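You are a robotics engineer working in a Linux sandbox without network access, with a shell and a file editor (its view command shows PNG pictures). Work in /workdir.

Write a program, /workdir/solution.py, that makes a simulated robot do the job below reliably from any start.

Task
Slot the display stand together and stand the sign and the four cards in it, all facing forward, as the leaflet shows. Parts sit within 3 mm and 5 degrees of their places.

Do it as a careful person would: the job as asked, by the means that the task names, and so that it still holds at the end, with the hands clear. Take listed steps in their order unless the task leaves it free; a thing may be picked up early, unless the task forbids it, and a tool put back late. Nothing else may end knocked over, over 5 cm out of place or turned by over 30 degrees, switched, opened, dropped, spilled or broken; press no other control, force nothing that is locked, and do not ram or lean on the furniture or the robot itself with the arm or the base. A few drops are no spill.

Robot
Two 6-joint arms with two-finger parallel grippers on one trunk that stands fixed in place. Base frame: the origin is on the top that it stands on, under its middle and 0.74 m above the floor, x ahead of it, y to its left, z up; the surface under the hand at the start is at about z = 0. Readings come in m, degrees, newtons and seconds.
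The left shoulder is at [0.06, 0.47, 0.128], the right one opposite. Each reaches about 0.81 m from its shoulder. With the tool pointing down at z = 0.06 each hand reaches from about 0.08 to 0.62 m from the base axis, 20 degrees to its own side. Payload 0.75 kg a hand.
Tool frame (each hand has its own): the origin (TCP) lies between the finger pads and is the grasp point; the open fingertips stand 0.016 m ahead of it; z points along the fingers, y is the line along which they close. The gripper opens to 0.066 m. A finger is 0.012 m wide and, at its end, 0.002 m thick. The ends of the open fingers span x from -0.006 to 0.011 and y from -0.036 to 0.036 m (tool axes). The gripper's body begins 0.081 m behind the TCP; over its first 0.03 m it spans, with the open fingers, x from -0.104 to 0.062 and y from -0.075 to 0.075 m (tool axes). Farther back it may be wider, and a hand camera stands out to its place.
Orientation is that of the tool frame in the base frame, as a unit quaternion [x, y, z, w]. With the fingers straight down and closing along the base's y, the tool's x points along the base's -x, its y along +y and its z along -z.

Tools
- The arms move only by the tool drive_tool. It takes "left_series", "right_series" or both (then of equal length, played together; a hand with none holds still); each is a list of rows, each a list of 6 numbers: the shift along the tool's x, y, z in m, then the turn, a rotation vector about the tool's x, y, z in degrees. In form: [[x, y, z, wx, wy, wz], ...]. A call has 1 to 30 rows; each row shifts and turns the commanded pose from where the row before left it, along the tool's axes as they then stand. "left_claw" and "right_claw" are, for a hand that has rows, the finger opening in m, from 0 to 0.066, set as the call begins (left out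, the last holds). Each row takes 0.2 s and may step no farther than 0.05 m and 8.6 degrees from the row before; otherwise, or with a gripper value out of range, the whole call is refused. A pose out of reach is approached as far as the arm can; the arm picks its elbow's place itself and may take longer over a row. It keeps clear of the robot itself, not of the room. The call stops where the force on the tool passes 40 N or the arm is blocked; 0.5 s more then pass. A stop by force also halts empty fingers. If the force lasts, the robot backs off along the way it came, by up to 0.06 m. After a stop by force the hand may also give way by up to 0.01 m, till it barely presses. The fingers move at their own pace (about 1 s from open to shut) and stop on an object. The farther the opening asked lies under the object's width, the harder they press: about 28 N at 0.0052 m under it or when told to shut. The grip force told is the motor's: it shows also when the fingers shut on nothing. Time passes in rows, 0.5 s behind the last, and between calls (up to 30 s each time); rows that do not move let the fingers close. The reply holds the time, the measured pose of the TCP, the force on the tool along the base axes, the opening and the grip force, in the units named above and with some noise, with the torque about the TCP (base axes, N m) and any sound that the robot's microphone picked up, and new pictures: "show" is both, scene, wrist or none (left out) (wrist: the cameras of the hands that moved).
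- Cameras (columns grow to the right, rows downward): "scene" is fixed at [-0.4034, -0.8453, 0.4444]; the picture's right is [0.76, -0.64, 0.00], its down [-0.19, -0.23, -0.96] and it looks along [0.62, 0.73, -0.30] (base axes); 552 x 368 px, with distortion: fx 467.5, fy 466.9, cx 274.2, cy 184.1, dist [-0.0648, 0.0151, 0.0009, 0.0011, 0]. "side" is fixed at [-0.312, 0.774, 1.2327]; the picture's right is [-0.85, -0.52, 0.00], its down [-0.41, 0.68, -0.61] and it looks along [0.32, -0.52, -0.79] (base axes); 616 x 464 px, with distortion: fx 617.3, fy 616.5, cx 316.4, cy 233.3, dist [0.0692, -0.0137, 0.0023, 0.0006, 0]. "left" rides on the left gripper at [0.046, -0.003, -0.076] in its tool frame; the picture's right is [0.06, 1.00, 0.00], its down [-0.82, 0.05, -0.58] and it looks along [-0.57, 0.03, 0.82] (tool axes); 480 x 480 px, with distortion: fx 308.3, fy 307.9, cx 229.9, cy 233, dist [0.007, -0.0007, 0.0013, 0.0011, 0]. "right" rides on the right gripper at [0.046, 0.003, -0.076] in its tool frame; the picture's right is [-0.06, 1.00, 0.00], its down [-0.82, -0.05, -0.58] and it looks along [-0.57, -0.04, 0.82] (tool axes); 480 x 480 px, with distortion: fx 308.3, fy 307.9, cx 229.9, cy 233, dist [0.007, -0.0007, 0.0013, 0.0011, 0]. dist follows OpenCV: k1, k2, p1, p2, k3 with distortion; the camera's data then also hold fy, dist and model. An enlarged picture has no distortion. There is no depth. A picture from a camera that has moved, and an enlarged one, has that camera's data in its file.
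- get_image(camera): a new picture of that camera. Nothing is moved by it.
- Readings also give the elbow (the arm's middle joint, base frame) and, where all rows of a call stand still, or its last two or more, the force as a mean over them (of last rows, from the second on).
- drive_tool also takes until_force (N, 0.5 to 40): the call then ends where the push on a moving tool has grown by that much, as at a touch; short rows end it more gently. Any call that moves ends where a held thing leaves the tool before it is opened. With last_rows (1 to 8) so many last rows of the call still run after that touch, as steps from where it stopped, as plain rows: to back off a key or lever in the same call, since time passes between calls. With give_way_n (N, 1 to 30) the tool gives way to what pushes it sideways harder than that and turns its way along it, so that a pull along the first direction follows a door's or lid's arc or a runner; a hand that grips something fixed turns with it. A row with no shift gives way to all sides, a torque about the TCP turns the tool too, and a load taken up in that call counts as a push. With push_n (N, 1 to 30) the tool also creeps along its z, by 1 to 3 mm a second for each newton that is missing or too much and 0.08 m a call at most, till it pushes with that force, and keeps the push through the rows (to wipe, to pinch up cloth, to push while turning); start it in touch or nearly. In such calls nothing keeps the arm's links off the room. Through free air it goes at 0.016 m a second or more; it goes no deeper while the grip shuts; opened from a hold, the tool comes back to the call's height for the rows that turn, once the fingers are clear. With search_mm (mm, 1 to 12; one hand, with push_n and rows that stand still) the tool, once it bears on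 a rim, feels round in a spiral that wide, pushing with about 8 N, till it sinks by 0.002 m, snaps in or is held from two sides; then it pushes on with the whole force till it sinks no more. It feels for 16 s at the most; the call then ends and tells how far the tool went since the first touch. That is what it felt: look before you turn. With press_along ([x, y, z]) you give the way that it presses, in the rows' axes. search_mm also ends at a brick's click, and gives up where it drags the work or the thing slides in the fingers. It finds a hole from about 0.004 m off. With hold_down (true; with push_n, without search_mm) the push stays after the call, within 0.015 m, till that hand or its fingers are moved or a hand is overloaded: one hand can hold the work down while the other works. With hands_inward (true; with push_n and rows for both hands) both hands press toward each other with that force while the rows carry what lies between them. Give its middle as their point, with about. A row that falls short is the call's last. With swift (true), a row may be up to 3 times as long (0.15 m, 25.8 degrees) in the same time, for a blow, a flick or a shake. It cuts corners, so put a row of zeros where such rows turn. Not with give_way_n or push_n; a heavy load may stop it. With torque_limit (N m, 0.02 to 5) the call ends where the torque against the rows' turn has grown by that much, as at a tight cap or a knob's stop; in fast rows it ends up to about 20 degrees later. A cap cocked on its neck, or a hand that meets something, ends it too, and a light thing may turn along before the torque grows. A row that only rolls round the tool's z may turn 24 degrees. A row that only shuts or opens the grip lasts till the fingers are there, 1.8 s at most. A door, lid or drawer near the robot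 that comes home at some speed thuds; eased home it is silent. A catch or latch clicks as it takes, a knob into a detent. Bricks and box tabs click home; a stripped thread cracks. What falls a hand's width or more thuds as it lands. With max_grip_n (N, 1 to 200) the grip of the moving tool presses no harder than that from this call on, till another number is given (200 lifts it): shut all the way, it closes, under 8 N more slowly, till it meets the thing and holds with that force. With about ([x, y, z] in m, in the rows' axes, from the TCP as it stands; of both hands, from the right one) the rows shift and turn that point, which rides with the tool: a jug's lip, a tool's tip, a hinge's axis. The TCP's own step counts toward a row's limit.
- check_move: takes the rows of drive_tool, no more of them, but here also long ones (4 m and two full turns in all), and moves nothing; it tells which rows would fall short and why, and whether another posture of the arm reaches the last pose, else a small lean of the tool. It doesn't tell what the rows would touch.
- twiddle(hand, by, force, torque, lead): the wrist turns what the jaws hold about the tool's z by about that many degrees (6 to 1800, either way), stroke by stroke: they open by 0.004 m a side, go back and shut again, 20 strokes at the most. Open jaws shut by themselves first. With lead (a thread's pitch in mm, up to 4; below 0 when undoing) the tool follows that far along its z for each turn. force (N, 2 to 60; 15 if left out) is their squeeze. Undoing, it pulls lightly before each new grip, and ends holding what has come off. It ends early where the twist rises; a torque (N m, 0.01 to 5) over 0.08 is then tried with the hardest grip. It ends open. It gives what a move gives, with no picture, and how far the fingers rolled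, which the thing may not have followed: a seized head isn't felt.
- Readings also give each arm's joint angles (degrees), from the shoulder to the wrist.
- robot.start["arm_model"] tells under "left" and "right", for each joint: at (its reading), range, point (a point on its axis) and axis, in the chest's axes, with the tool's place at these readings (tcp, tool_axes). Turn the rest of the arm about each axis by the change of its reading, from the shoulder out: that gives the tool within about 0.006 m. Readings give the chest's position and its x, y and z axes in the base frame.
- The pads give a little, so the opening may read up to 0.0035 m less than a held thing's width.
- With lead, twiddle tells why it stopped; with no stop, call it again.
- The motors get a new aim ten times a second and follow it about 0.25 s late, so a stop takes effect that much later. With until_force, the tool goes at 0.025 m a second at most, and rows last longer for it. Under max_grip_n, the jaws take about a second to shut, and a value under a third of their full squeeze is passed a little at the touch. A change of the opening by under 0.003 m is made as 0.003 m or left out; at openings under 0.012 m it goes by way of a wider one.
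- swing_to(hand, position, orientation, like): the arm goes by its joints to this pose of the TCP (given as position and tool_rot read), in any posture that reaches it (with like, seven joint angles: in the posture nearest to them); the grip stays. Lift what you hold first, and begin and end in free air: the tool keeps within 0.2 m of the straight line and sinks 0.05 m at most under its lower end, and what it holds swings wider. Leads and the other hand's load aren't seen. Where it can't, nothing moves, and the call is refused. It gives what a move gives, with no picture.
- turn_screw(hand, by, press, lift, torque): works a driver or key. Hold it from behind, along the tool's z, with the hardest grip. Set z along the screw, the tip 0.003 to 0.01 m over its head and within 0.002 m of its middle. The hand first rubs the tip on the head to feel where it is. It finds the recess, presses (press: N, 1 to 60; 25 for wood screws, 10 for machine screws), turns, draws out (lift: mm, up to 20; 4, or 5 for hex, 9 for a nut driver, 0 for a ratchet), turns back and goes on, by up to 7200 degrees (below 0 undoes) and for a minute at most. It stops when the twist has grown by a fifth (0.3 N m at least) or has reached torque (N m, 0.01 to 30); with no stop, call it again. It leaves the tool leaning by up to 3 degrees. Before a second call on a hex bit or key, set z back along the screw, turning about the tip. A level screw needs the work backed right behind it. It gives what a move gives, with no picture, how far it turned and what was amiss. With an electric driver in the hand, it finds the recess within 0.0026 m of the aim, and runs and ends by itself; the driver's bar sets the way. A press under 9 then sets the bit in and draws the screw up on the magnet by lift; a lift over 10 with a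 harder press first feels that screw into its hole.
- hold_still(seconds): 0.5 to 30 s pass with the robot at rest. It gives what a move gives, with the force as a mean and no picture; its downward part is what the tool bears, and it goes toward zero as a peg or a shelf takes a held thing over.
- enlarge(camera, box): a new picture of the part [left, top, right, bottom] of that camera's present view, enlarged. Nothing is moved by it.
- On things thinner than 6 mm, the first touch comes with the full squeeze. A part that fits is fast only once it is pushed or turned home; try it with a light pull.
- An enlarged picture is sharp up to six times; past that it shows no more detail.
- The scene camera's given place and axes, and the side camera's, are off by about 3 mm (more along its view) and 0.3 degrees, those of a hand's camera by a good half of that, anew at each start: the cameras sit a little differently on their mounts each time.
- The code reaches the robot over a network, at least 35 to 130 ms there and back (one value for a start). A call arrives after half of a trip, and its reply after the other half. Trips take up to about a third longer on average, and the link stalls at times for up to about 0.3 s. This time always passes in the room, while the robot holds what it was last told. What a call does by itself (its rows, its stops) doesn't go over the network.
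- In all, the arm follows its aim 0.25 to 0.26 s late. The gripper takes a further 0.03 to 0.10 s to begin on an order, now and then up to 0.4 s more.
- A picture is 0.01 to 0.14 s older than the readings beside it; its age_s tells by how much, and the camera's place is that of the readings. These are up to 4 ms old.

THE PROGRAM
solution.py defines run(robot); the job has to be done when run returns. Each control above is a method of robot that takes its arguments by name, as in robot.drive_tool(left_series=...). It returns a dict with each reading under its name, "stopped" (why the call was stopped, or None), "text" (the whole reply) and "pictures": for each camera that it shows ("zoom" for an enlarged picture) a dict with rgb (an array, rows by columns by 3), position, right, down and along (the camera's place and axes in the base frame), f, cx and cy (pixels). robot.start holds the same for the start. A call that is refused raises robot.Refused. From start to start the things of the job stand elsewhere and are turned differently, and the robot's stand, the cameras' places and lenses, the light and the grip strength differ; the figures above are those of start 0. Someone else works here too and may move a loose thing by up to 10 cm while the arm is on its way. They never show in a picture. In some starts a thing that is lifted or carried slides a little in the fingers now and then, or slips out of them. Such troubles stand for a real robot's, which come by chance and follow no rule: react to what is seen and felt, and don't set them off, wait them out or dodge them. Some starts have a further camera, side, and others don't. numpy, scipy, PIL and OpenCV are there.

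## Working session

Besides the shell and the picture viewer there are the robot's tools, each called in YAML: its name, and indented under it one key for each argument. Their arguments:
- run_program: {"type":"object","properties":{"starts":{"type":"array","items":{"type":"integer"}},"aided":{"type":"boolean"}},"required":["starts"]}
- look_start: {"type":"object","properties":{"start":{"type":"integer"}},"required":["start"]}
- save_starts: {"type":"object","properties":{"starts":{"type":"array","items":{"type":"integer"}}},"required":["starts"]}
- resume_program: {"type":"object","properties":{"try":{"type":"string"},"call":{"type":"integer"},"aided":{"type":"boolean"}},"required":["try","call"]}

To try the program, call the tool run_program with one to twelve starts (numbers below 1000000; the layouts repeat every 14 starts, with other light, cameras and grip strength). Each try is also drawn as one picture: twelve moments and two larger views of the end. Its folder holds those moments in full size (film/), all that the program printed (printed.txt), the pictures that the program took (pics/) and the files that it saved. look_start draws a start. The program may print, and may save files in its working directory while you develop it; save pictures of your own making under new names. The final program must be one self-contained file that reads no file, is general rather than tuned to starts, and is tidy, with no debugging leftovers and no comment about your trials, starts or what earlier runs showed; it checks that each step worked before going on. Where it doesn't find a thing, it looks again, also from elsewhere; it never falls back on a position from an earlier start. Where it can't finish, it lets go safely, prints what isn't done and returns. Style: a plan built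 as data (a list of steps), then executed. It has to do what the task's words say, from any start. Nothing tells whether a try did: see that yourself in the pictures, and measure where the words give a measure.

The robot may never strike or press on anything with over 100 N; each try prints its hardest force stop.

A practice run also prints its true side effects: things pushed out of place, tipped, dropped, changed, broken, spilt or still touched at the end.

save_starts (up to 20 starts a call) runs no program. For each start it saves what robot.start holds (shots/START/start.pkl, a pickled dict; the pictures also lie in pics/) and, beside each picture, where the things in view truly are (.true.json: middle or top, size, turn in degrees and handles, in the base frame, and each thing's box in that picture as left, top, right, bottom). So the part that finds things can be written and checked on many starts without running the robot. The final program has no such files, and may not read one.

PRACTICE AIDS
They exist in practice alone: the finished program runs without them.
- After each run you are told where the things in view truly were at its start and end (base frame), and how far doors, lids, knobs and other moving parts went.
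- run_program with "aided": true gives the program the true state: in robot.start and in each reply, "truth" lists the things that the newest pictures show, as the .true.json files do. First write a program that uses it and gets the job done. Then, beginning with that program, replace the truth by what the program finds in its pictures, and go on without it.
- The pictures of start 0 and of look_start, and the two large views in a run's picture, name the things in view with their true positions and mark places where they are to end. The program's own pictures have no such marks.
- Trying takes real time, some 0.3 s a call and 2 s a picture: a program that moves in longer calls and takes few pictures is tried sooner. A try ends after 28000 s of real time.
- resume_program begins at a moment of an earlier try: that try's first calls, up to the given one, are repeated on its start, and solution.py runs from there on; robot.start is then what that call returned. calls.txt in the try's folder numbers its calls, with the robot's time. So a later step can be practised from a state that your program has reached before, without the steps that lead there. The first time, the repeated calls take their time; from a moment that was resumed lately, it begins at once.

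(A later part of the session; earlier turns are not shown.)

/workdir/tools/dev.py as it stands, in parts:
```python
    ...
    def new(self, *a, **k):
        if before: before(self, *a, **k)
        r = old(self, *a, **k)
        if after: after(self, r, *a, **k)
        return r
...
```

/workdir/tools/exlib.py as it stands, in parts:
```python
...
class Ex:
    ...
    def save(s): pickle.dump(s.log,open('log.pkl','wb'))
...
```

```bash
cd /workdir; cat src/d_arm.py; cat tools/dev.py tools/hooks.py tools/build.py tools/brief.sh tools/replay.py
```

```text
# ---------------------------------------------------------------- the arms

JOINTS = [0, 1, 3, 4, 5, 6]
SHOULDER, WRIST = [1], [3, 4, 5]
FULL_OPENING = 0.066
PICTURE = 480


class Trouble(Exception):
    """A step did not work out."""


class Slipped(Trouble):
    """What a hand held has left it."""


def pointing_down(x, y, z, yaw=0.0, pitch=0.0):
    """A hand pose; at a yaw of 0 degrees its camera looks ahead, and a pitch below 0 raises its view."""
    return flat(x, y, z, yaw * DEG) @ rigid(turn=(0, np.pi + pitch * DEG, 0))


def camera_pose(picture):
    pose = rigid(picture["position"])
    axes = np.array([picture["right"], picture["down"], picture["along"]]).T
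    pose[:3, :3] = Rotation.from_matrix(axes).as_matrix()
    return pose


class Joints(Frame):
    """The pose that an arm's joints give. Its state is how far they truly lie from their readings."""

    def __init__(self, model, chest):
        super().__init__(None, np.eye(4))
        self.points = np.array(model["point"])[JOINTS] + chest
        self.axes = np.array(model["axis"], float)[JOINTS]
        self.axes /= np.linalg.norm(self.axes, axis=1)[:, None]
        self.zero = np.array(model["at"])[JOINTS] * DEG
        self.tool = rigid(np.add(model["tcp"], chest))
        self.tool[:3, :3] = Rotation.from_matrix(np.transpose(model["tool_axes"])).as_matrix()
        self.angles, self.errors = self.zero, np.zeros(6)

    def forward(self, angles):
        """The tool's pose, and its step along its own axes for a turn of each joint."""
        pose, points, axes = np.eye(4), [], []
        for point, axis, turn in zip(self.points, self.axes, angles - self.zero):
            points.append(apply(pose, point))
            axes.append(pose[:3, :3] @ axis)
            pose = pose @ rigid(point, axis * turn) @ rigid(-point)
        pose = pose @ self.tool
        return pose, np.c_[np.cross(axes, pose[:3, 3] - points) @ pose[:3, :3], axes @ pose[:3, :3]].T

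    def solve(self, pose, angles):
        for _ in range(4):
            here, gain = self.forward(angles)
            angles = angles + np.linalg.solve(gain, twist(inverse(here) @ pose))
        return angles

    def state(self):
        return self.errors

    def shift(self, origin, step=0):
        self.errors = origin + step
        self.local, self.gain = self.forward(self.angles + self.errors)


class Arm:
    """One arm: where its hand and camera truly are, and moves that make up for the joints' friction."""

    def __init__(self, robot, side, belief):
        self.robot, self.side, self.belief = robot, side, belief
        start = robot.start
        self.joints = Joints(start["arm_model"][side], np.array(start["chest position"]))
        self.hand = Frame(self.joints, np.eye(4), block_shape(((-104, -75, -200), (62, 75, -81))))
        self.mount = inverse(self.reading(start)) @ camera_pose(start["pictures"][side])
        self.camera = Frame(self.hand, self.mount)
        self.lens = start["pictures"][side]
        self.fingers = [Frame(self.hand, np.eye(4), finger_shape()) for _ in range(2)]
        belief.reset(self.joints, np.array([0.8, 0.8, 0.8, 2.5, 2.5, 2.5]) * DEG)
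        belief.reset(self.camera, spread(2, 2, 2, 0.2, 0.2, 0.2))
        self.last_view = None
        self.read(start)
        self.bias = np.zeros((2, 6))
        self.aim = self.joints.angles + self.lag(self.joints.angles, np.zeros(6)) / 2

    def reading(self, reply):
        pose = rigid(reply[self.side + "_position"])
        pose[:3, :3] = Rotation.from_quat(reply[self.side + "_tool_rot"]).as_matrix()
        return pose

    def stands_at(self, reading, angles):
        self.joints.angles = self.joints.solve(reading, angles)
        self.joints.shift(self.joints.errors)

    def read(self, reply):
        self.stands_at(self.reading(reply), np.array(reply[self.side + "_joint angles"])[JOINTS] * DEG)
        self.opening = reply[self.side + "_grip_width"]
        for finger, turn in zip(self.fingers, (0, np.pi)):
            finger.local = flat(0, 0, 0, turn) @ flat(0, self.opening / 2)

    def shoot(self, points=None):
        """A picture, enlarged so that it just shows these points, or else the whole view."""
        box = [0, 0, PICTURE, PICTURE]
        if points is not None:
            seen = apply(inverse(self.camera.pose), points)
            pixels = seen[:, :2] / np.maximum(seen[:, 2:], 0.01) * self.lens["f"] + (self.lens["cx"], self.lens["cy"])
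            low, high = np.clip(pixels.min(axis=0), 0, PICTURE), np.clip(pixels.max(axis=0), 0, PICTURE)
            size = int(np.clip(max(high - low) + 24, PICTURE // 5, PICTURE))
            left, top = (int(corner) for corner in np.clip((low + high - size) / 2, 0, PICTURE - size))
            box = [left, top, left + size, top + size]
        picture = self.robot.enlarge(camera=self.side, box=box)["pictures"]["zoom"]
        self.stands_at(camera_pose(picture) @ inverse(self.mount), self.joints.angles)
        self.expect_drift()
        return Shot(picture, self.camera)

    def expect_drift(self):
        """What the joints' errors leave unexplained changes as the arm moves."""
        if self.last_view is None or np.abs(self.joints.angles - self.last_view).max() > 8 * DEG:
            self.hand.local = np.eye(4)
            self.belief.reset(self.hand, spread(0.9, 0.9, 0.9, 0.22, 0.22, 0.22))
            self.belief.blur(self.joints, np.full(6, 0.04 * DEG))
        else:
            self.belief.blur(self.hand, spread(0.35, 0.35, 0.35, 0.1, 0.1, 0.1))
        self.last_view = self.joints.angles

    def lag(self, angles, way):
        """How far each joint's aim must lie from it to keep it turning this way (1 or -1)."""
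        reach = np.linalg.norm(self.joints.forward(angles)[0][:2, 3] - self.joints.points[0, :2])
        middle = np.array([0, 0.45 - 4 * reach, -0.3, 0, -0.15, 0])
        band = np.array([0.1, 0.15 + 2.5 * reach, 0.25, 0.14, 0.2, 0.15])
        return (middle + way * band) * DEG + np.where(way > 0, self.bias[1], self.bias[0])

    def follow(self, path, opening=None, rest=1, learn=True):
        """Leads the joints through these angles, one set to a row. Joints that need not turn are left alone."""
        aims, last, way = [self.aim], self.joints.angles, np.zeros(6)
        for angles in path:
            turning = np.abs(angles - last) > 0.02 * DEG
            way, last = np.where(turning, np.sign(angles - last), way), np.where(turning, angles, last)
            aim = np.where(turning, angles + self.lag(angles, way), aims[-1])
            step = twist(inverse(self.joints.forward(aims[-1])[0]) @ self.joints.forward(aim)[0])
            pieces = int(max(np.linalg.norm(step[:3]) / 0.045, np.linalg.norm(step[3:]) / (8 * DEG))) + 1
            aims.extend(np.linspace(aims[-1], aim, pieces + 1)[1:])
        poses = [self.joints.forward(aim)[0] for aim in aims]
        rows = [(twist(inverse(a) @ b) / [1, 1, 1, DEG, DEG, DEG]).tolist() for a, b in zip(poses, poses[1:])]
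        rows += [[0.0] * 6] * rest
        claw = {} if opening is None else {self.side + "_claw": opening}
        for first in range(0, len(rows), 30):
            reply = self.robot.drive_tool(**{self.side + "_series": rows[first:first + 30]}, **claw)
            self.read(reply)
            if reply["stopped"]:
                self.aim = self.joints.angles
                problem = Slipped if "left the tool" in reply["stopped"] else Trouble
                raise problem(f"the {self.side} arm was stopped: {reply['stopped']}")
        self.aim = aims[-1]
        if learn:
            short = np.clip(last - self.joints.angles, -DEG, DEG)
            self.bias += 0.7 * short * np.array([way < 0, way > 0])

    def stretch(self, pose):
        """The share of the arm's length that it takes to hold the hand so."""
        _, shoulder, elbow, _, wrist, _ = self.joints.points
        length = np.linalg.norm(elbow - shoulder) + np.linalg.norm(wrist - elbow)
        return np.linalg.norm(apply(pose @ inverse(self.joints.tool), wrist) - shoulder) / length

    def path(self, poses, pace):
        """Joint angles that lead the true hand through these poses, eased in and out."""
        poses = [self.hand.pose, *poses]
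        marks = np.cumsum([0, *(distance(a, b) + 1e-9 for a, b in zip(poses, poses[1:]))])
        count = int(1.3 * marks[-1] / pace) + 1
        path, angles = [], self.joints.angles + self.joints.errors
        for t in np.arange(1, count + 1) / count:
            place = np.interp((t - 0.08 * np.sin(2 * np.pi * t)) * marks[-1], marks, range(len(poses)))
            leg = min(int(place), len(poses) - 2)
            pose = between(poses[leg], poses[leg + 1], place - leg)
            if self.stretch(pose) > max(0.995, self.stretch(poses[0])):
                raise Trouble(f"the {self.side} arm does not reach so far")
            angles = self.joints.solve(pose @ inverse(self.hand.local), angles)
            path.append(angles - self.joints.errors)
        return path

    def move(self, goal, within=None, pace=0.035, opening=None, via=()):
        """Takes the hand to a pose and, if asked, corrects till it is so near to it."""
        self.follow(self.path([*via, goal], pace), opening, rest=2)
        for _ in range(4):
            if within is None or np.linalg.norm(twist(inverse(self.hand.pose) @ goal) * [1, 1, 1, 0.1, 0.1, 0.1]) < within:
                break
            self.follow(self.path([goal], pace))

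    def course(self, frame, goal):
        """Turns of shoulder and wrist that take a frame on the hand to a goal, and the step that the wrist makes."""
        gain = transfer(inverse(frame.pose) @ self.joints.pose) @ self.joints.gain
        rows, columns = [0, 1, 2, 5], SHOULDER + WRIST
        course = np.zeros(6)
        course[columns] = np.linalg.solve(gain[np.ix_(rows, columns)], twist(inverse(frame.pose) @ goal)[rows])
        return course, gain[:, WRIST] @ course[WRIST]

    def line_up(self, frame, goal, play):
        """Turns the wrist till the shoulder alone would take the frame to the goal, within the play along x and y."""
        for _ in range(6):
            course, miss = self.course(frame, goal)
            if np.all(np.abs(miss[:2]) < play) and abs(miss[5]) < 0.25 * DEG:
                break
            course[SHOULDER] = 0
            self.follow([self.joints.angles + course])

    def lower(self, frame, goal):
        """Turns the shoulder alone, which is soft, till the frame would be at the goal's height."""
        course, _ = self.course(frame, goal)
        course[WRIST] = 0
        self.follow(self.joints.angles + np.outer([0.4, 0.7, 1], np.maximum(course, 0)), learn=False)

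    def grip(self, opening):
        self.follow([], opening, rest=3)


# ---- development hooks (not part of the final program)
import pickle, time, traceback, copy
from PIL import Image
np.set_printoptions(precision=2, suppress=True, linewidth=220, floatmode='fixed', sign=' ')
LOG = []; DEV = dict(calls=0, looks=0, job=None)
def say(*a): LOG.append(f"[{DEV['calls']}] " + ' '.join(str(x) for x in a))
def six(t): return np.r_[t[:3] * 1000, t[3:] / DEG]
def overlay(shot, bodies, scene):
    im = np.clip(shot.raw, 0, 255).astype(np.uint8).copy()
    for b in bodies:
        e = visible_edges(shot, b, scene, 9)
        if not len(e['index']): continue
        o, s = edge_candidates(shot, e, np.full(len(e['index']), 4.))
        noise = np.hypot(0.6, 0.12e-3 * shot.f / e["points"][:, 2])
        m = (s * np.exp(-0.25 * (o / noise[:, None]) ** 2)).max(1)
        for u, mm in zip(e['pixels'], m):
            cv2.circle(im, tuple(np.int32(np.round(u * 16))), 14, (0, 255, 0) if mm > 0.4 else (255, 0, 0), -1, cv2.LINE_AA, 4)
    return im[::-1, ::-1]
def wrap(cls, name, after=None, before=None):
    old = getattr(cls, name)
    def new(self, *a, **k):
        if before: before(self, *a, **k)
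        r = old(self, *a, **k)
        if after: after(self, r, *a, **k)
        return r
    setattr(cls, name, new)
wrap(Shot, '__init__', lambda s, r, p, c: setattr(s, 'raw', p['rgb']))
def frames_of(j): return list(dict.fromkeys([*j.belief.frames, *j.world.scene]))
def dump_state(j, shots=(), wanted=(), doubts=()):
    frames = frames_of(j); ix = lambda f: None if f is None else frames.index(f)
    return dict(start=DEV['start'], chosen={k: ix(f) for k, f in j.chosen.items()}, done=[s.name for s in j.done], calls=DEV['calls'], looks=DEV['looks'],
                arms={s: {k: copy.deepcopy(v) for k, v in a.__dict__.items() if isinstance(v, (np.ndarray, float, int, type(None))) and k != 'robot'} for s, a in j.arms.items()},
                frames=[(f.name, ix(f.parent), f.local.copy(), getattr(f, 'angles', None), getattr(f, 'errors', None)) for f in frames],
                cover=j.belief.cover.copy(), found=[ix(f) for f in j.world.found], wanted=[ix(f) for f in wanted],
                doubts=[[ix(x) if isinstance(x, Frame) else x for x in d] for d in doubts],
                shots=[(ix(s.camera), s.f, s.centre, cv2.imencode('.png', s.raw)[1]) for s in shots])
def before_fit(w, shots, wanted, doubts):
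    DEV['t'] = time.process_time(); DEV['prior'] = [inverse(shots[0].camera.pose) @ x.pose for x in wanted]
    DEV['blob'] = dump_state(DEV['job'], shots, wanted, doubts); DEV['belief'] = w.belief
def after_fit(w, f, shots, wanted, doubts):
    DEV['looks'] += 1; n = DEV['looks']; f.place(f.state)
    DEV['line'] = (f'{time.process_time() - DEV["t"]:.1f}s z2={f.state @ f.state:.0f}' + (' WIDE ' if f.belief is not w.belief else ' ')
        + ' '.join(f"{'*' if b in wanted else ''}{b.name[:4]}:{f.support[b] * 100:.0f}/{f.seen[b]}" for b in f.bodies)
        + (f" mv {six(twist(inverse(DEV['prior'][0]) @ inverse(shots[0].camera.pose) @ wanted[0].pose)).round(1).tolist()}" if wanted else ''))
    Image.fromarray(np.concatenate([overlay(s, f.bodies, w.scene) for s in shots], 1)).save(f'look{n:03d}.jpg', quality=92)
    f.place(0 * f.state); pickle.dump(DEV['blob'], open(f'look{n:03d}.pkl', 'wb'))
wrap(World, 'best_fit', after_fit, before_fit)
wrap(World, 'look', lambda w, ok, *a: say(f"look{DEV['looks']}", 'OK' if ok else 'FAIL', DEV['line']))
wrap(Job, '__init__', lambda j, r, robot: DEV.update(job=j))
def snap(j, *a):
    pickle.dump(dump_state(j), open(f"snap{DEV['calls']:04d}.pkl", 'wb'))
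def fill(j, b):
    for a in j.arms.values(): a.expect_drift()
    fr = frames_of(j)
    for f, (name, p, local, ang, err) in zip(fr, b['frames']):
        f.name = name; f.parent = None if p is None else fr[p]; f.local = local
        if ang is not None: f.angles = ang; f.shift(err)
    j.belief.cover = b['cover']; j.world.found = {fr[i] for i in b['found']}; j.chosen = {k: fr[i] for k, i in b['chosen'].items()}
    j.done = [s for s in PLAN if s.name in b['done']]
    for s, d in b['arms'].items(): j.arms[s].__dict__.update(d)
    return fr
def restore(robot, path):
    b = pickle.load(open(path, 'rb')); robot.start = DEV['start'] = b['start']; DEV.update(calls=b['calls'], looks=b['looks'])
    j = Job(robot); fill(j, b)
    return j
MOVES = []
def before_follow(a, path, *x, **k): DEV['f'] = (a.joints.angles.copy(), a.aim.copy(), a.bias.copy())
def after_follow(a, r, path, *x, **k): MOVES.append((DEV['calls'], a.side, *DEV['f'], np.array(path), a.aim.copy(), a.joints.angles.copy(), k.get('learn', True), DEV['last'][a.side + '_ft_force']))
wrap(Arm, 'follow', after_follow, before_follow)
class Spy:
    def __init__(s, robot): s._r = robot; s.start = robot.start; s.Refused = robot.Refused
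    def __getattr__(s, name):
        def call(**k):
            r = getattr(s._r, name)(**k); DEV['calls'] += 1; DEV['last'] = r
            if r.get('stopped'): say('STOPPED', r['stopped'])
            if 'sound' in r.get('text', '') or 'heard' in r.get('text', ''): say('SOUND', [l for l in r['text'].split('\n') if 'sound' in l or 'heard' in l])
            return r
        return call
HOOKS
plain_run = run
def run(robot):
    if 'arm_model' in robot.start: DEV['start'] = {k: v if k != 'pictures' else {c: {a: b for a, b in p.items() if a != 'rgb'} for c, p in v.items()} for k, v in robot.start.items()}
    try: plain_run(Spy(robot))
    except Exception as e:
        say(traceback.format_exc()); print('EXC', repr(e)[:200])
    j = DEV['job']; snap(j); pickle.dump(MOVES, open('moves.pkl', 'wb'))
    for s, a in j.arms.items(): say(s, 'errors', a.joints.errors / DEG, 'mount', six(twist(inverse(a.mount) @ a.camera.local)), 'bias', (a.bias / DEG).ravel())
    open('log.txt', 'w').write('\n'.join(LOG) + '\n')
r1 = lambda v: np.round(v, 1).tolist()
wrap(Job, 'do', None, lambda j, step: (say('=====', step.name), snap(j)))
wrap(Job, 'finish', None, lambda j: (say('===== finish'), snap(j)))
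wrap(Job, 'straighten', None, lambda j, s: (say('===== straighten', s.name), snap(j)))
wrap(World, 'find', None, lambda w, p: say('===== FIND', p.name))
wrap(Job, 'inspect', lambda j, r: say('  leans', {s.name: r1(j.offset(s)[4] / DEG) for s in j.done if s.kind.leans}))
wrap(Arm, 'move', lambda a, r, goal, *x, **k: say('  move', a.side, r1(goal[:3, 3] * 1000), 'err', r1(six(twist(inverse(goal) @ a.hand.pose)))))
wrap(Arm, 'grip', lambda a, r, o: say('  grip', o, a.opening, DEV['last'][a.side + '_finger_force']))
wrap(Job, 'sight', lambda j, r, s: say('  offset', r1(six(j.offset(s))), *(('inhand', r1(six(twist(s.kind.grasp @ j.chosen[s.name].local)))) if j.chosen[s.name].parent is j.arms[s.kind.side].hand else ())))
wrap(Arm, 'line_up', lambda a, r, f, g, p: say('  line_up', r1(six(a.course(f, g)[1])), 'z', r1((f.pose - g)[2, 3] * 1000)))
wrap(Job, 'enter', lambda j, r, s: say('  enter', r))
wrap(Arm, 'lower', lambda a, r, f, g: say('  lower', r1(six(twist(inverse(g) @ f.pose))), 'goal z', r1(g[2, 3] * 1000)))
import sys,glob
src=''.join(open(f).read() for f in sorted(glob.glob('/workdir/src/*.py')))
if 'final' not in sys.argv:
    hooks=open('/workdir/tools/hooks.py').read()+''.join(open(f).read() for f in sys.argv[1:])
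    src+=open('/workdir/tools/dev.py').read().replace('HOOKS\n',hooks)
open('/workdir/solution.py','w').write(src)
compile(src,'solution.py','exec')
#!/bin/bash
for d in /workdir/runs/$1_start*; do echo "## $(basename $d)"; grep -h "===== \|STOPPED\|SOUND\|FAIL\|enter False\|leans\|NOTE" $d/log.txt | sed 's/===== //; s/ card//g; s/z2=.*//; s/; the commanded.*//' | tr -d "'" | cut -c1-100 | awk '{printf "%s|", $0} END {print ""}' | sed 's/  */ /g; s/\[[0-9]*\] enter False/F/g; s/sign: //g; s/purple: //g; s/yellow: //g; s/green: //g; s/pink: //g; s/ cheek//g; s/ ledge//g'; done
import glob,pickle,sys,json,time,re
for _f in sorted(glob.glob('/workdir/src/*.py')): exec(open(_f).read())
from PIL import Image
np.set_printoptions(precision=2, suppress=True, linewidth=220, floatmode='fixed', sign=' ')
_d=open('/workdir/tools/dev.py').read(); exec(_d[_d.index('def six('):_d.index('def wrap(')]); exec(_d[_d.index('def frames_of('):_d.index('def dump_state(')]); exec(_d[_d.index('def fill('):_d.index('def restore(')])
def sheet(ims,cols,out,sc=1):
    h=max(i.shape[0] for i in ims); w=max(i.shape[1] for i in ims); rows=(len(ims)+cols-1)//cols
    W=np.zeros((h*rows,w*cols,3),np.uint8)
    for k,i in enumerate(ims): W[(k//cols)*h:(k//cols)*h+i.shape[0],(k%cols)*w:(k%cols)*w+i.shape[1]]=i
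    if sc!=1: W=cv2.resize(W,None,fx=sc,fy=sc,interpolation=cv2.INTER_AREA if sc<1 else cv2.INTER_CUBIC)
    Image.fromarray(W).save(out)
def load(run,n):
    b=pickle.load(open(f'{run}/look{n:03d}.pkl','rb'))
    class R: start=b['start']
    j=Job(R); fr=fill(j,b); shots=[]
    for c,f,ce,png in b['shots']:
        rgb=cv2.imdecode(png,1); s=Shot(dict(f=f,cx=ce[0],cy=ce[1],rgb=rgb),fr[c]); s.raw=rgb; shots.append(s)
    return j,shots,[fr[i] for i in b['wanted']],[[fr[a] if type(a) is int else a for a in d] for d in b['doubts']]
def line(f,wanted=()): return f'score={f.score:.0f} z2={f.state @ f.state:.0f} '+' '.join(f"{'*' if b in wanted else ''}{b.name[:4]}:{f.support[b] * 100:.0f}/{f.seen[b]}" for b in f.bodies)
```

```bash
cd /workdir; for s in 23 29; do echo "#### $s"; awk '/===== finish/{f=1} f' runs/016_start$s/log.txt | grep -v "  move" | cut -c1-150 | head -90; done
```

```text
#### 23
[381] ===== finish
[384] look68 OK 0.4s z2=4 plin:74/163 chee:66/57 chee:67/48 ledg:80/154 ledg:76/69 ledg:68/57 *sign:75/160 mv [-0.8, -0.1, -0.1, 0.0, 1.6, -0.1]
[384] look69 OK 0.4s z2=7 plin:73/163 chee:66/57 chee:68/50 ledg:80/157 ledg:77/69 ledg:69/58 *purp:65/91 mv [-0.1, -0.3, 0.4, 0.0, 0.4, 0.1]
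[384] look70 OK 0.4s z2=1 plin:73/163 chee:66/57 chee:67/49 ledg:80/158 ledg:77/68 ledg:68/59 *yell:55/85 mv [0.0, 0.2, 0.1, -0.0, -0.2, 0.0]
[384] look71 OK 0.3s z2=1 plin:73/163 chee:67/59 chee:68/48 ledg:81/158 ledg:77/69 ledg:69/58 *gree:68/96 mv [0.1, 0.2, -0.0, -0.1, -0.1, -0.0]
[384] look72 OK 0.3s z2=2 plin:73/162 chee:67/59 chee:68/48 ledg:80/158 ledg:77/69 ledg:68/58 *pink:58/95 mv [-0.0, -0.0, 0.2, -0.1, -0.0, 0.1]
[384]   leans {'sign': 5.2, 'purple card': 0.4, 'yellow card': 0.5, 'green card': -0.1, 'pink card': -0.2}
[384] ===== straighten sign
[387] look73 OK 0.2s z2=7 chee:70/23 ledg:55/26 ledg:69/38 *ledg:71/86 *sign:78/202 mv [0.4, 0.4, 0.2, 0.1, -0.1, 0.3]
[387]   offset [0.0, 0.4, -0.1, 0.1, 5.1, 0.2]
[391]   grip 0.0065 0.0057 0.0
[392]   grip 0.003 0.0033 0.1
[394] look74 OK 0.2s z2=9 plin:39/19 chee:69/37 ledg:74/49 *ledg:72/82 *sign:74/154 mv [0.1, 0.8, -0.1, 0.1, -1.5, 0.3]
[394]   offset [-0.5, 1.0, 0.2, 0.0, -1.6, 0.2]
[400]   line_up [-0.2, 0.1, 0.0, 0.0, 0.1, -0.1] z 1.0
[402] look75 OK 0.3s z2=7 plin:20/20 chee:60/37 ledg:70/46 *ledg:69/96 *sign:77/157 mv [-0.7, 0.8, 0.1, 0.1, 0.4, 0.2]
[402]   offset [-1.0, 0.9, 0.3, -0.0, 0.3, -0.0]
[403]   grip 0.018 0.0183 0.1
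[406] look76 OK 0.3s z2=6 plin:14/6 chee:65/28 ledg:63/27 ledg:60/39 *ledg:73/85 *sign:76/201 mv [-0.5, 0.3, 0.3, -0.1, 3.9, -0.2]
[406]   offset [-0.0, 0.1, 0.1, -0.1, 3.9, -0.2]
[409] look77 OK 0.3s z2=6 plin:73/161 chee:65/62 chee:67/48 ledg:79/153 ledg:74/74 ledg:70/55 *sign:75/160 mv [-0.7, -0.3, -0.3, 0.0, 0.3, -0.1]
[409] look78 OK 0.2s z2=4 plin:72/160 chee:67/61 chee:68/49 ledg:80/152 ledg:75/72 ledg:72/56 *purp:70/91 mv [-0.1, 0.0, 0.3, -0.0, -0.0, 0.0]
[409] look79 OK 0.2s z2=2 plin:72/162 chee:67/60 chee:67/48 ledg:81/152 ledg:75/71 ledg:70/58 *yell:58/84 mv [0.1, 0.1, 0.2, 0.0, -0.2, 0.0]
[409] look80 OK 0.2s z2=1 plin:73/162 chee:67/60 chee:67/48 ledg:81/153 ledg:75/70 ledg:72/57 *gree:69/96 mv [0.0, 0.0, -0.0, -0.0, -0.0, -0.0]
[409] look81 OK 0.2s z2=1 plin:73/162 chee:67/62 chee:67/48 ledg:81/154 ledg:75/71 ledg:72/57 *pink:59/96 mv [0.1, -0.1, 0.2, -0.1, -0.1, 0.1]
[409]   leans {'sign': 4.2, 'purple card': 0.4, 'yellow card': 0.4, 'green card': -0.1, 'pink card': -0.3}
[409] ===== straighten sign
[412] look82 OK 0.2s z2=6 chee:65/27 ledg:69/26 ledg:70/42 *ledg:72/87 *sign:77/204 mv [0.5, 0.4, 0.3, 0.0, -0.2, 0.3]
[412]   offset [-0.1, 0.3, -0.1, 0.0, 4.0, 0.0]
[416]   grip 0.0065 0.0059 0.1
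[417]   grip 0.003 0.0029 0.2
[419] look83 OK 0.2s z2=2 plin:39/20 chee:67/37 ledg:74/46 *ledg:76/95 *sign:78/156 mv [0.4, 0.1, -0.3, 0.1, -1.4, -0.0]
[419]   offset [0.5, 0.1, -0.2, 0.0, -1.4, 0.0]
[425]   line_up [-1.6, -0.3, -0.1, -0.1, 0.4, 0.1] z 1.1
[427] look84 OK 0.2s z2=5 plin:76/17 chee:61/27 ledg:78/47 *ledg:70/82 *sign:76/158 mv [0.1, 0.6, -0.1, 0.0, 0.8, 0.2]
[427]   offset [-0.0, 0.7, -0.0, 0.0, 0.8, 0.2]
[432]   line_up [-0.1, 0.2, 0.1, 0.1, 0.0, 0.1] z -0.4
[434] look85 OK 0.2s z2=5 plin:18/17 chee:64/27 ledg:70/47 *ledg:65/96 *sign:76/157 mv [0.4, 0.4, -0.1, -0.0, -0.4, 0.1]
[434]   offset [0.3, 0.3, -0.1, -0.0, -0.4, -0.0]
[437]   line_up [0.3, 0.0, 0.0, 0.0, -0.1, 0.0] z 0.2
[439] look86 OK 0.2s z2=2 plin:7/17 chee:59/27 ledg:70/51 *ledg:64/96 *sign:76/157 mv [0.3, 0.3, -0.1, -0.0, -0.3, -0.0]
[439]   offset [0.4, 0.3, -0.0, -0.1, -0.4, -0.0]
[443]   line_up [0.1, 0.0, 0.0, 0.0, -0.1, 0.1] z 1.6
[444]   grip 0.018 0.0178 0.0
[447] look87 OK 0.2s z2=3 plin:25/7 chee:70/30 ledg:62/23 ledg:63/43 *ledg:72/84 *sign:75/204 mv [0.1, 0.2, -0.0, -0.1, 3.1, -0.1]
[447]   offset [0.2, 0.0, -0.1, -0.1, 3.1, -0.1]
[450] look88 OK 0.3s z2=5 plin:71/161 chee:65/61 chee:66/48 ledg:80/154 ledg:75/70 ledg:73/54 *sign:75/160 mv [-0.3, -0.6, -0.3, 0.0, 0.2, -0.3]
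[450] look89 OK 0.3s z2=2 plin:71/162 chee:66/61 chee:67/48 ledg:81/154 ledg:75/71 ledg:72/55 *purp:71/92 mv [-0.2, -0.0, 0.1, -0.0, 0.1, 0.0]
[450] look90 OK 0.3s z2=2 plin:71/162 chee:66/61 chee:65/49 ledg:81/155 ledg:76/71 ledg:72/55 *yell:60/87 mv [0.0, 0.1, 0.2, 0.0, -0.1, -0.0]
[450] look91 OK 0.3s z2=1 plin:71/162 chee:66/61 chee:65/49 ledg:81/154 ledg:76/71 ledg:72/56 *gree:68/96 mv [0.0, -0.0, -0.0, -0.0, -0.0, 0.0]
[450] look92 OK 0.3s z2=1 plin:71/163 chee:66/61 chee:65/49 ledg:81/155 ledg:76/70 ledg:72/55 *pink:59/95 mv [0.0, 0.0, 0.2, -0.0, -0.0, 0.0]
[450]   leans {'sign': 3.3, 'purple card': 0.6, 'yellow card': 0.3, 'green card': -0.2, 'pink card': -0.4}
[450] ===== straighten sign
[453] look93 OK 0.2s z2=4 chee:72/26 ledg:65/26 ledg:62/43 *ledg:71/87 *sign:74/204 mv [0.5, 0.5, 0.3, 0.0, -0.1, 0.3]
[453]   offset [0.2, 0.2, -0.1, 0.0, 3.2, -0.0]
[457]   grip 0.0065 0.0073 0.0
[458]   grip 0.003 0.0024 0.2
[460] look94 OK 0.2s z2=1 plin:46/19 chee:65/22 ledg:78/10 ledg:73/48 *ledg:77/91 *sign:71/154 mv [0.2, 0.2, -0.2, 0.1, -0.9, 0.0]
[460]   offset [0.1, 0.3, -0.2, 0.1, -0.9, 0.0]
[462]   line_up [0.2, -0.3, -0.1, -0.1, -0.0, -0.1] z -0.9
[464] look95 OK 0.2s z2=2 plin:5/15 chee:57/18 ledg:63/11 ledg:74/51 *ledg:66/94 *sign:75/151 mv [0.2, 0.5, -0.0, 0.0, -0.5, 0.2]
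[464]   offset [0.1, 0.6, 0.1, -0.0, -0.6, 0.1]
[470]   line_up [0.4, 0.1, 0.0, 0.0, -0.2, 0.2] z -0.5
[472] look96 OK 0.2s z2=2 plin:11/19 chee:59/18 ledg:78/9 ledg:73/51 *ledg:66/95 *sign:77/153 mv [0.2, 0.3, 0.0, -0.0, -0.4, 0.0]
[472]   offset [0.1, 0.3, 0.1, -0.1, -0.4, -0.0]
[473]   line_up [0.1, -1.1, -0.3, -0.3, 0.0, -0.1] z 0.0
[475] look97 OK 0.3s z2=6 plin:11/19 chee:57/17 ledg:79/10 ledg:74/52 *ledg:67/95 *sign:78/155 mv [-0.8, 0.7, 0.2, -0.1, 0.3, 0.1]
[475]   offset [-0.9, 0.6, 0.2, -0.1, 0.3, -0.0]
[476]   grip 0.018 0.0185 0.0
[479] look98 OK 0.2s z2=5 plin:2/3 chee:69/30 ledg:69/25 ledg:71/43 *ledg:70/88 *sign:65/202 mv [0.2, 1.0, 0.2, -0.1, 3.4, 0.2]
[479]   offset [0.3, 0.9, 0.2, -0.1, 3.4, 0.2]
[482] look99 OK 0.3s z2=14 plin:72/164 chee:66/64 chee:69/46 ledg:80/152 ledg:77/72 ledg:70/55 *sign:74/157 mv [-0.8, -1.1, -0.5, 0.1, 1.6, -0.5]
[482] look100 OK 0.3s z2=2 plin:72/163 chee:67/63 chee:68/47 ledg:81/151 ledg:77/73 ledg:71/56 *purp:73/93 mv [-0.1, 0.0, 0.2, -0.1, -0.1, 0.0]
[482] look101 OK 0.2s z2=1 plin:72/163 chee:67/63 chee:68/48 ledg:81/151 ledg:77/73 ledg:71/57 *yell:60/86 mv [0.0, 0.1, 0.2, 0.0, -0.1, 0.0]
[482] look102 OK 0.2s z2=0 plin:72/163 chee:67/63 chee:68/48 ledg:82/151 ledg:77/73 ledg:71/57 *gree:69/96 mv [-0.0, -0.0, -0.0, -0.0, 0.0, -0.0]
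[482] look103 OK 0.2s z2=1 plin:72/163 chee:67/63 chee:69/47 ledg:81/152 ledg:77/74 ledg:70/58 *pink:60/96 mv [0.1, -0.1, 0.2, -0.0, -0.1, 0.0]
[482]   leans {'sign': 5.0, 'purple card': 0.6, 'yellow card': 0.3, 'green card': -0.2, 'pink card': -0.5}
[482] ===== straighten sign
[485] look104 OK 0.2s z2=2 chee:66/26 ledg:67/28 ledg:62/44 *ledg:71/86 *sign:79/203 mv [0.2, 0.2, 0.3, -0.0, -0.1, 0.2]
[485]   offset [-0.0, 0.2, -0.1, 0.0, 5.0, 0.0]
[489]   grip 0.0065 0.0059 0.0
[490]   grip 0.003 0.004 0.0
[492] look105 OK 0.2s z2=3 plin:64/19 chee:65/30 ledg:69/50 *ledg:71/94 *sign:77/159 mv [0.2, 0.6, -0.1, 0.0, 0.5, 0.2]
[492]   offset [-0.1, 0.6, 0.1, -0.0, 0.4, 0.2]
[498]   line_up [-0.5, -1.2, -0.3, -0.4, 0.2, -0.2] z 1.1
[500] look106 OK 0.2s z2=4 plin:33/19 chee:67/37 ledg:64/7 ledg:72/50 *ledg:76/82 *sign:77/155 mv [-0.1, 0.5, 0.1, 0.0, -1.0, 0.1]
[500]   offset [-0.5, 0.6, 0.3, -0.1, -1.0, 0.0]
[501]   line_up [-0.1, -1.0, -0.3, -0.3, 0.0, 0.0] z 0.3
[503] look107 OK 0.2s z2=6 plin:64/18 chee:66/36 ledg:68/52 *ledg:66/82 *sign:75/158 mv [-1.1, 0.8, 0.3, -0.1, 0.1, 0.1]
[503]   offset [-1.1, 0.8, 0.3, -0.1, 0.1, 0.0]
#### 29
[384] ===== finish
[387] look70 OK 0.4s z2=7 plin:73/158 chee:65/65 chee:68/51 ledg:71/158 ledg:80/75 ledg:68/59 *sign:76/161 mv [-0.5, 0.1, -0.5, -0.0, 3.3, -0.1]
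[387] look71 OK 0.4s z2=2 plin:73/158 chee:64/63 chee:68/51 ledg:71/158 ledg:79/76 ledg:69/60 *purp:70/95 mv [0.1, 0.0, 0.0, -0.1, -2.6, -0.1]
[387] look72 OK 0.3s z2=1 plin:73/158 chee:63/64 chee:69/51 ledg:72/159 ledg:79/75 ledg:69/60 *yell:68/83 mv [-0.1, 0.2, -0.1, 0.0, 0.0, 0.1]
[387] look73 OK 0.3s z2=1 plin:73/159 chee:63/64 chee:69/51 ledg:72/159 ledg:79/75 ledg:69/60 *gree:69/96 mv [0.0, -0.2, -0.0, -0.0, -0.4, 0.0]
[387] look74 OK 0.4s z2=2 plin:73/158 chee:63/63 chee:70/52 ledg:72/159 ledg:79/74 ledg:70/60 *pink:62/93 mv [-0.0, 0.1, 0.2, -0.0, -0.0, -0.1]
[387]   leans {'sign': 5.4, 'purple card': -4.3, 'yellow card': 0.4, 'green card': 0.1, 'pink card': 0.1}
[387] ===== straighten sign
[390] look75 OK 0.2s z2=3 chee:76/20 ledg:70/15 ledg:65/47 *ledg:74/90 *sign:77/199 mv [0.6, -0.1, 0.1, 0.1, 0.2, 0.3]
[390]   offset [0.1, 0.1, -0.3, 0.1, 5.5, 0.2]
[397]   grip 0.0065 0.0068 1.0
[398]   grip 0.003 0.0044 1.1
[400] look76 OK 0.2s z2=4 plin:74/12 chee:42/34 ledg:68/47 *ledg:60/88 *sign:66/173 mv [-0.2, 1.3, -0.5, 0.1, 1.4, 0.1]
[400]   offset [0.2, 0.8, -0.4, 0.2, 1.4, -0.1]
[404]   line_up [0.0, 0.3, 0.1, 0.1, 0.0, -0.0] z 0.1
[406] look77 OK 0.2s z2=7 plin:28/11 chee:49/32 ledg:68/43 *ledg:59/88 *sign:66/170 mv [-0.7, 0.7, -0.2, 0.2, -0.2, 0.6]
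[406]   offset [-0.2, 1.2, -0.6, 0.3, -0.2, 0.4]
[407]   grip 0.018 0.0186 1.8
[410] look78 OK 0.2s z2=14 plin:1/3 chee:69/20 ledg:61/7 ledg:65/38 *ledg:73/73 *sign:77/198 mv [0.2, 0.8, -0.5, 0.2, 5.1, 0.0]
[410]   offset [0.2, 0.1, -0.5, 0.2, 5.1, 0.0]
[410] ===== straighten purple card
[413] look79 OK 0.3s z2=13 plin:37/23 chee:62/62 ledg:68/49 ledg:77/97 *ledg:76/103 *purp:84/159 mv [1.2, 0.2, -0.6, 0.1, -0.8, -0.3]
[413]   offset [0.5, -0.4, 0.1, -0.1, -4.9, -0.1]
[417]   grip 0.0065 0.0063 0.0
[418]   grip 0.003 0.0027 0.1
[420] look80 OK 0.2s z2=8 plin:52/24 chee:66/69 ledg:65/57 ledg:76/108 *ledg:75/109 *purp:87/111 mv [0.7, -0.4, 0.1, -0.0, -1.1, -0.2]
[420]   offset [0.5, -0.3, 0.2, 0.0, -1.1, -0.1]
[426]   line_up [-0.4, -0.6, -0.1, -0.2, 0.2, -0.1] z -3.7
[428] look81 OK 0.2s z2=7 plin:37/23 chee:67/69 ledg:64/61 ledg:77/104 *ledg:77/107 *purp:84/116 mv [-0.9, 0.7, 1.0, -0.2, -0.2, 0.1]
[428]   offset [-1.1, 0.8, 1.1, -0.2, -0.2, 0.1]
[429]   grip 0.016 0.0158 0.0
[432] look82 OK 0.3s z2=4 plin:41/23 chee:73/60 ledg:65/44 ledg:76/98 *ledg:77/106 *purp:83/162 mv [0.7, -0.5, 0.3, -0.1, 0.1, -0.2]
[432]   offset [0.7, -0.5, 0.3, -0.1, 0.1, -0.2]
[435] look83 OK 0.4s z2=5 plin:70/155 chee:63/64 chee:64/50 ledg:71/158 ledg:79/73 ledg:67/60 *sign:72/161 mv [-1.1, 0.2, 0.2, -0.1, 0.3, 0.0]
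[435] look84 OK 0.3s z2=2 plin:70/155 chee:64/64 chee:64/50 ledg:71/158 ledg:79/73 ledg:67/60 *purp:66/95 mv [-0.2, 0.1, 0.2, -0.0, 0.2, -0.1]
[435] look85 OK 0.3s z2=2 plin:70/154 chee:64/64 chee:63/50 ledg:72/157 ledg:80/75 ledg:67/60 *yell:58/88 mv [0.0, 0.0, 0.1, 0.1, 0.2, -0.1]
[435] look86 OK 0.3s z2=1 plin:70/154 chee:64/64 chee:64/50 ledg:73/158 ledg:80/75 ledg:67/60 *gree:71/98 mv [-0.1, 0.0, 0.0, -0.0, 0.2, -0.1]
[435] look87 OK 0.3s z2=2 plin:70/155 chee:64/64 chee:64/50 ledg:73/155 ledg:80/79 ledg:67/59 *pink:62/95 mv [-0.1, -0.1, 0.2, -0.0, 0.2, -0.0]
[435]   leans {'sign': 5.4, 'purple card': 0.3, 'yellow card': 0.5, 'green card': 0.2, 'pink card': 0.2}
[435] ===== straighten sign
[438] look88 OK 0.3s z2=4 chee:69/27 ledg:67/26 ledg:69/48 *ledg:72/91 *sign:79/201 mv [0.3, 0.1, 0.1, 0.1, 0.3, 0.3]
[438]   offset [-0.2, 0.3, -0.1, 0.2, 5.7, 0.2]
[443]   grip 0.0065 0.0067 0.4
[444]   grip 0.003 0.003 0.9
[446] look89 OK 0.2s z2=9 plin:12/12 chee:59/38 ledg:75/15 ledg:68/46 *ledg:56/92 *sign:73/171 mv [-0.2, -0.3, -0.3, 0.2, 1.2, 0.3]
[446]   offset [-0.2, 0.7, -0.3, 0.3, 1.1, 0.3]
[452]   line_up [0.2, -0.2, -0.1, -0.1, -0.0, -0.1] z 0.2
[454] look90 OK 0.2s z2=9 plin:22/13 chee:67/39 ledg:51/22 ledg:65/44 *ledg:74/84 *sign:77/171 mv [-0.2, 0.5, -0.3, 0.3, -0.3, 0.2]
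[454]   offset [-0.2, 0.5, -0.3, 0.2, -0.3, 0.1]
[455]   grip 0.018 0.0179 0.0
[458] look91 OK 0.2s z2=8 plin:15/4 chee:67/26 ledg:55/25 ledg:71/32 *ledg:74/70 *sign:76/193 mv [0.1, 0.3, -0.1, 0.2, 5.1, 0.2]
[458]   offset [-0.1, 0.0, 0.0, 0.1, 5.1, 0.2]
[461] look92 OK 0.3s z2=6 plin:72/156 chee:67/66 chee:70/50 ledg:71/159 ledg:81/75 ledg:66/58 *sign:79/161 mv [-0.7, -0.0, -0.3, 0.1, 0.3, -0.4]
[461] look93 OK 0.2s z2=4 plin:72/158 chee:66/64 chee:70/50 ledg:72/161 ledg:82/77 ledg:67/58 *purp:69/96 mv [-0.1, 0.1, 0.3, -0.0, 0.0, 0.0]
[461] look94 OK 0.2s z2=2 plin:72/158 chee:66/64 chee:71/50 ledg:73/161 ledg:82/77 ledg:67/57 *yell:61/89 mv [-0.0, 0.2, 0.1, 0.0, -0.1, -0.1]
[461] look95 OK 0.2s z2=1 plin:72/158 chee:66/64 chee:71/50 ledg:73/161 ledg:81/77 ledg:67/58 *gree:71/97 mv [-0.0, 0.0, 0.0, -0.0, -0.0, -0.0]
[461] look96 OK 0.2s z2=1 plin:73/157 chee:65/65 chee:70/49 ledg:72/159 ledg:81/77 ledg:69/58 *pink:62/93 mv [0.0, 0.0, 0.1, -0.0, -0.1, -0.0]
[461]   leans {'sign': 5.4, 'purple card': 0.3, 'yellow card': 0.4, 'green card': 0.1, 'pink card': 0.1}
[461] ===== straighten sign
[464] look97 OK 0.2s z2=7 chee:71/23 ledg:69/24 ledg:72/42 *ledg:72/84 *sign:79/200 mv [0.7, 0.1, 0.3, -0.0, -0.2, 0.4]
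[464]   offset [-0.2, 0.1, -0.1, 0.1, 5.2, 0.2]
[468]   grip 0.0065 0.0072 0.0
[469]   grip 0.003 0.0025 0.0
[471] look98 OK 0.2s z2=3 plin:14/15 chee:61/35 ledg:74/52 *ledg:72/90 *sign:76/152 mv [-0.2, -0.6, -0.2, 0.0, -0.9, -0.1]
[471]   offset [-0.3, -0.5, -0.2, 0.1, -0.9, -0.1]
[472]   line_up [-0.3, -0.2, -0.0, -0.1, 0.1, 0.0] z 0.3
[474] look99 OK 0.2s z2=2 plin:25/15 chee:59/34 ledg:75/49 *ledg:81/93 *sign:75/156 mv [-0.4, -0.4, -0.2, 0.1, -0.6, -0.1]
[474]   offset [-0.5, -0.4, -0.2, 0.1, -0.6, -0.1]
[477]   line_up [0.2, 0.7, 0.2, 0.2, -0.0, -0.1] z 0.2
[479] look100 OK 0.2s z2=2 plin:14/17 chee:67/29 ledg:70/52 *ledg:80/93 *sign:76/157 mv [-0.1, -0.3, -0.1, 0.1, -1.0, -0.1]
[479]   offset [0.0, -0.4, -0.2, 0.1, -1.0, -0.1]
[482]   line_up [0.3, 0.3, 0.1, 0.1, -0.1, 0.1] z 0.4
[484] look101 OK 0.1s z2=2 plin:14/17 chee:69/28 ledg:74/48 *ledg:75/93 *sign:75/157 mv [-0.2, 0.3, -0.0, 0.1, -1.2, 0.1]
[484]   offset [-0.3, 0.4, 0.0, 0.1, -1.3, 0.1]
[490]   line_up [-0.4, 0.8, 0.2, 0.2, 0.1, -0.0] z 0.5
[491]   grip 0.018 0.0184 0.1
[494] look102 OK 0.3s z2=9 plin:6/5 chee:68/25 ledg:68/26 ledg:72/43 *ledg:72/83 *sign:78/205 mv [0.0, -0.2, -0.1, 0.1, 5.3, 0.0]
[494]   offset [0.2, -0.3, -0.1, 0.0, 5.2, 0.0]
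[497] look103 OK 0.4s z2=7 plin:71/159 chee:64/65 chee:69/49 ledg:71/157 ledg:80/72 ledg:69/57 *sign:78/160 mv [-0.7, 0.1, -0.4, 0.1, 0.1, -0.2]
[497] look104 OK 0.4s z2=3 plin:72/158 chee:63/63 chee:69/48 ledg:72/157 ledg:81/75 ledg:67/59 *purp:73/96 mv [-0.2, 0.2, 0.3, -0.0, -0.0, -0.1]
[497] look105 OK 0.3s z2=2 plin:72/158 chee:63/62 chee:69/48 ledg:72/157 ledg:81/75 ledg:69/58 *yell:60/88 mv [0.0, 0.0, 0.1, 0.0, -0.0, -0.0]
[497] look106 OK 0.3s z2=1 plin:72/158 chee:63/62 chee:69/48 ledg:72/158 ledg:81/75 ledg:69/58 *gree:72/97 mv [-0.1, 0.0, -0.0, -0.0, 0.0, -0.0]
[497] look107 OK 0.3s z2=1 plin:72/158 chee:63/62 chee:69/48 ledg:72/157 ledg:81/75 ledg:69/58 *pink:62/93 mv [-0.0, 0.0, 0.1, -0.1, -0.0, -0.0]
[497]   leans {'sign': 5.4, 'purple card': 0.3, 'yellow card': 0.4, 'green card': 0.1, 'pink card': -0.0}
[497] ===== straighten sign
[500] look108 OK 0.3s z2=6 chee:64/23 ledg:66/25 ledg:71/47 *ledg:71/88 *sign:78/200 mv [0.6, 0.1, 0.3, -0.0, -0.1, 0.4]
[500]   offset [-0.1, 0.0, -0.1, 0.1, 5.2, 0.2]
[503]   grip 0.0065 0.0063 0.8
[504]   grip 0.003 0.0023 0.3
[506] look109 OK 0.2s z2=2 plin:28/15 chee:65/39 ledg:37/21 ledg:70/47 *ledg:77/78 *sign:71/170 mv [-0.3, -0.6, -0.4, 0.1, -0.1, 0.1]
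```

```bash
cd /workdir; awk '/^\[461\] ===== straighten/{f=1} f' runs/016_start29/log.txt | cut -c1-150 | head -30; cat tools/mont.py; python3 - <<'E'
from PIL import Image
ims=[Image.open(f'/workdir/runs/016_start29/look{n:03d}.jpg') for n in (101,102)]
W=Image.new('RGB',(max(i.width for i in ims),sum(i.height for i in ims)))
y=0
for i in ims: W.paste(i,(0,y)); y+=i.height
W.save('/workdir/scratch/m.png'); print(W.size)
E
```

```text
[461] ===== straighten sign
[462]   move right [196.0, -8.0, 255.3] err [-1.1, 0.1, 0.9, 0.1, -0.2, 0.2]
[464] look97 OK 0.2s z2=7 chee:71/23 ledg:69/24 ledg:72/42 *ledg:72/84 *sign:79/200 mv [0.7, 0.1, 0.3, -0.0, -0.2, 0.4]
[464]   offset [-0.2, 0.1, -0.1, 0.1, 5.2, 0.2]
[466]   move right [195.9, -8.2, 243.3] err [-0.6, -1.0, 0.2, -0.0, 0.0, -0.1]
[467]   move right [196.0, -8.2, 208.3] err [0.9, -1.0, -4.6, 0.4, -0.4, 0.1]
[468]   grip 0.0065 0.0072 0.0
[469]   grip 0.003 0.0025 0.0
[471] look98 OK 0.2s z2=3 plin:14/15 chee:61/35 ledg:74/52 *ledg:72/90 *sign:76/152 mv [-0.2, -0.6, -0.2, 0.0, -0.9, -0.1]
[471]   offset [-0.3, -0.5, -0.2, 0.1, -0.9, -0.1]
[472]   line_up [-0.3, -0.2, -0.0, -0.1, 0.1, 0.0] z 0.3
[474] look99 OK 0.2s z2=2 plin:25/15 chee:59/34 ledg:75/49 *ledg:81/93 *sign:75/156 mv [-0.4, -0.4, -0.2, 0.1, -0.6, -0.1]
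[474]   offset [-0.5, -0.4, -0.2, 0.1, -0.6, -0.1]
[477]   line_up [0.2, 0.7, 0.2, 0.2, -0.0, -0.1] z 0.2
[479] look100 OK 0.2s z2=2 plin:14/17 chee:67/29 ledg:70/52 *ledg:80/93 *sign:76/157 mv [-0.1, -0.3, -0.1, 0.1, -1.0, -0.1]
[479]   offset [0.0, -0.4, -0.2, 0.1, -1.0, -0.1]
[482]   line_up [0.3, 0.3, 0.1, 0.1, -0.1, 0.1] z 0.4
[484] look101 OK 0.1s z2=2 plin:14/17 chee:69/28 ledg:74/48 *ledg:75/93 *sign:75/157 mv [-0.2, 0.3, -0.0, 0.1, -1.2, 0.1]
[484]   offset [-0.3, 0.4, 0.0, 0.1, -1.3, 0.1]
[490]   line_up [-0.4, 0.8, 0.2, 0.2, 0.1, -0.0] z 0.5
[491]   grip 0.018 0.0184 0.1
[492]   move right [197.3, -14.7, 267.2] err [0.8, 0.4, -0.6, 0.2, -0.2, -0.0]
[494] look102 OK 0.3s z2=9 plin:6/5 chee:68/25 ledg:68/26 ledg:72/43 *ledg:72/83 *sign:78/205 mv [0.0, -0.2, -0.1, 0.1, 5.3, 0.0]
[494]   offset [0.2, -0.3, -0.1, 0.0, 5.2, 0.0]
[496]   move right [42.1, -216.1, 200.0] err [0.0, -1.9, 1.9, 0.6, 0.8, -0.2]
[497] look103 OK 0.4s z2=7 plin:71/159 chee:64/65 chee:69/49 ledg:71/157 ledg:80/72 ledg:69/57 *sign:78/160 mv [-0.7, 0.1, -0.4, 0.1, 0.1, -0.2]
[497] look104 OK 0.4s z2=3 plin:72/158 chee:63/63 chee:69/48 ledg:72/157 ledg:81/75 ledg:67/59 *purp:73/96 mv [-0.2, 0.2, 0.3, -0.0, -0.0, -0.1]
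[497] look105 OK 0.3s z2=2 plin:72/158 chee:63/62 chee:69/48 ledg:72/157 ledg:81/75 ledg:69/58 *yell:60/88 mv [0.0, 0.0, 0.1, 0.0, -0.0, -0.0]
[497] look106 OK 0.3s z2=1 plin:72/158 chee:63/62 chee:69/48 ledg:72/158 ledg:81/75 ledg:69/58 *gree:72/97 mv [-0.1, 0.0, -0.0, -0.0, 0.0, -0.0]
[497] look107 OK 0.3s z2=1 plin:72/158 chee:63/62 chee:69/48 ledg:72/157 ledg:81/75 ledg:69/58 *pink:62/93 mv [-0.0, 0.0, 0.1, -0.1, -0.0, -0.0]
import sys
from PIL import Image, ImageDraw
import os
out=sys.argv[1]; cols=int(sys.argv[2]); fs=sys.argv[3:]
rot=os.environ.get('ROT'); sc=float(os.environ.get('SC',1))
ims=[Image.open(f).convert('RGB') for f in fs]
if rot: ims=[i.rotate(180) for i in ims]
ims=[i.resize((int(i.width*sc),int(i.height*sc)),Image.LANCZOS) for i in ims]
w=max(i.width for i in ims);h=max(i.height for i in ims)
rows=(len(ims)+cols-1)//cols
W=Image.new('RGB',(w*cols,h*rows))
for k,im in enumerate(ims):
    W.paste(im,((k%cols)*w,(k//cols)*h))
    ImageDraw.Draw(W).text(((k%cols)*w+3,(k//cols)*h+3),os.path.basename(fs[k]),fill=(255,255,0))
W.save(out)
(960, 960)
```

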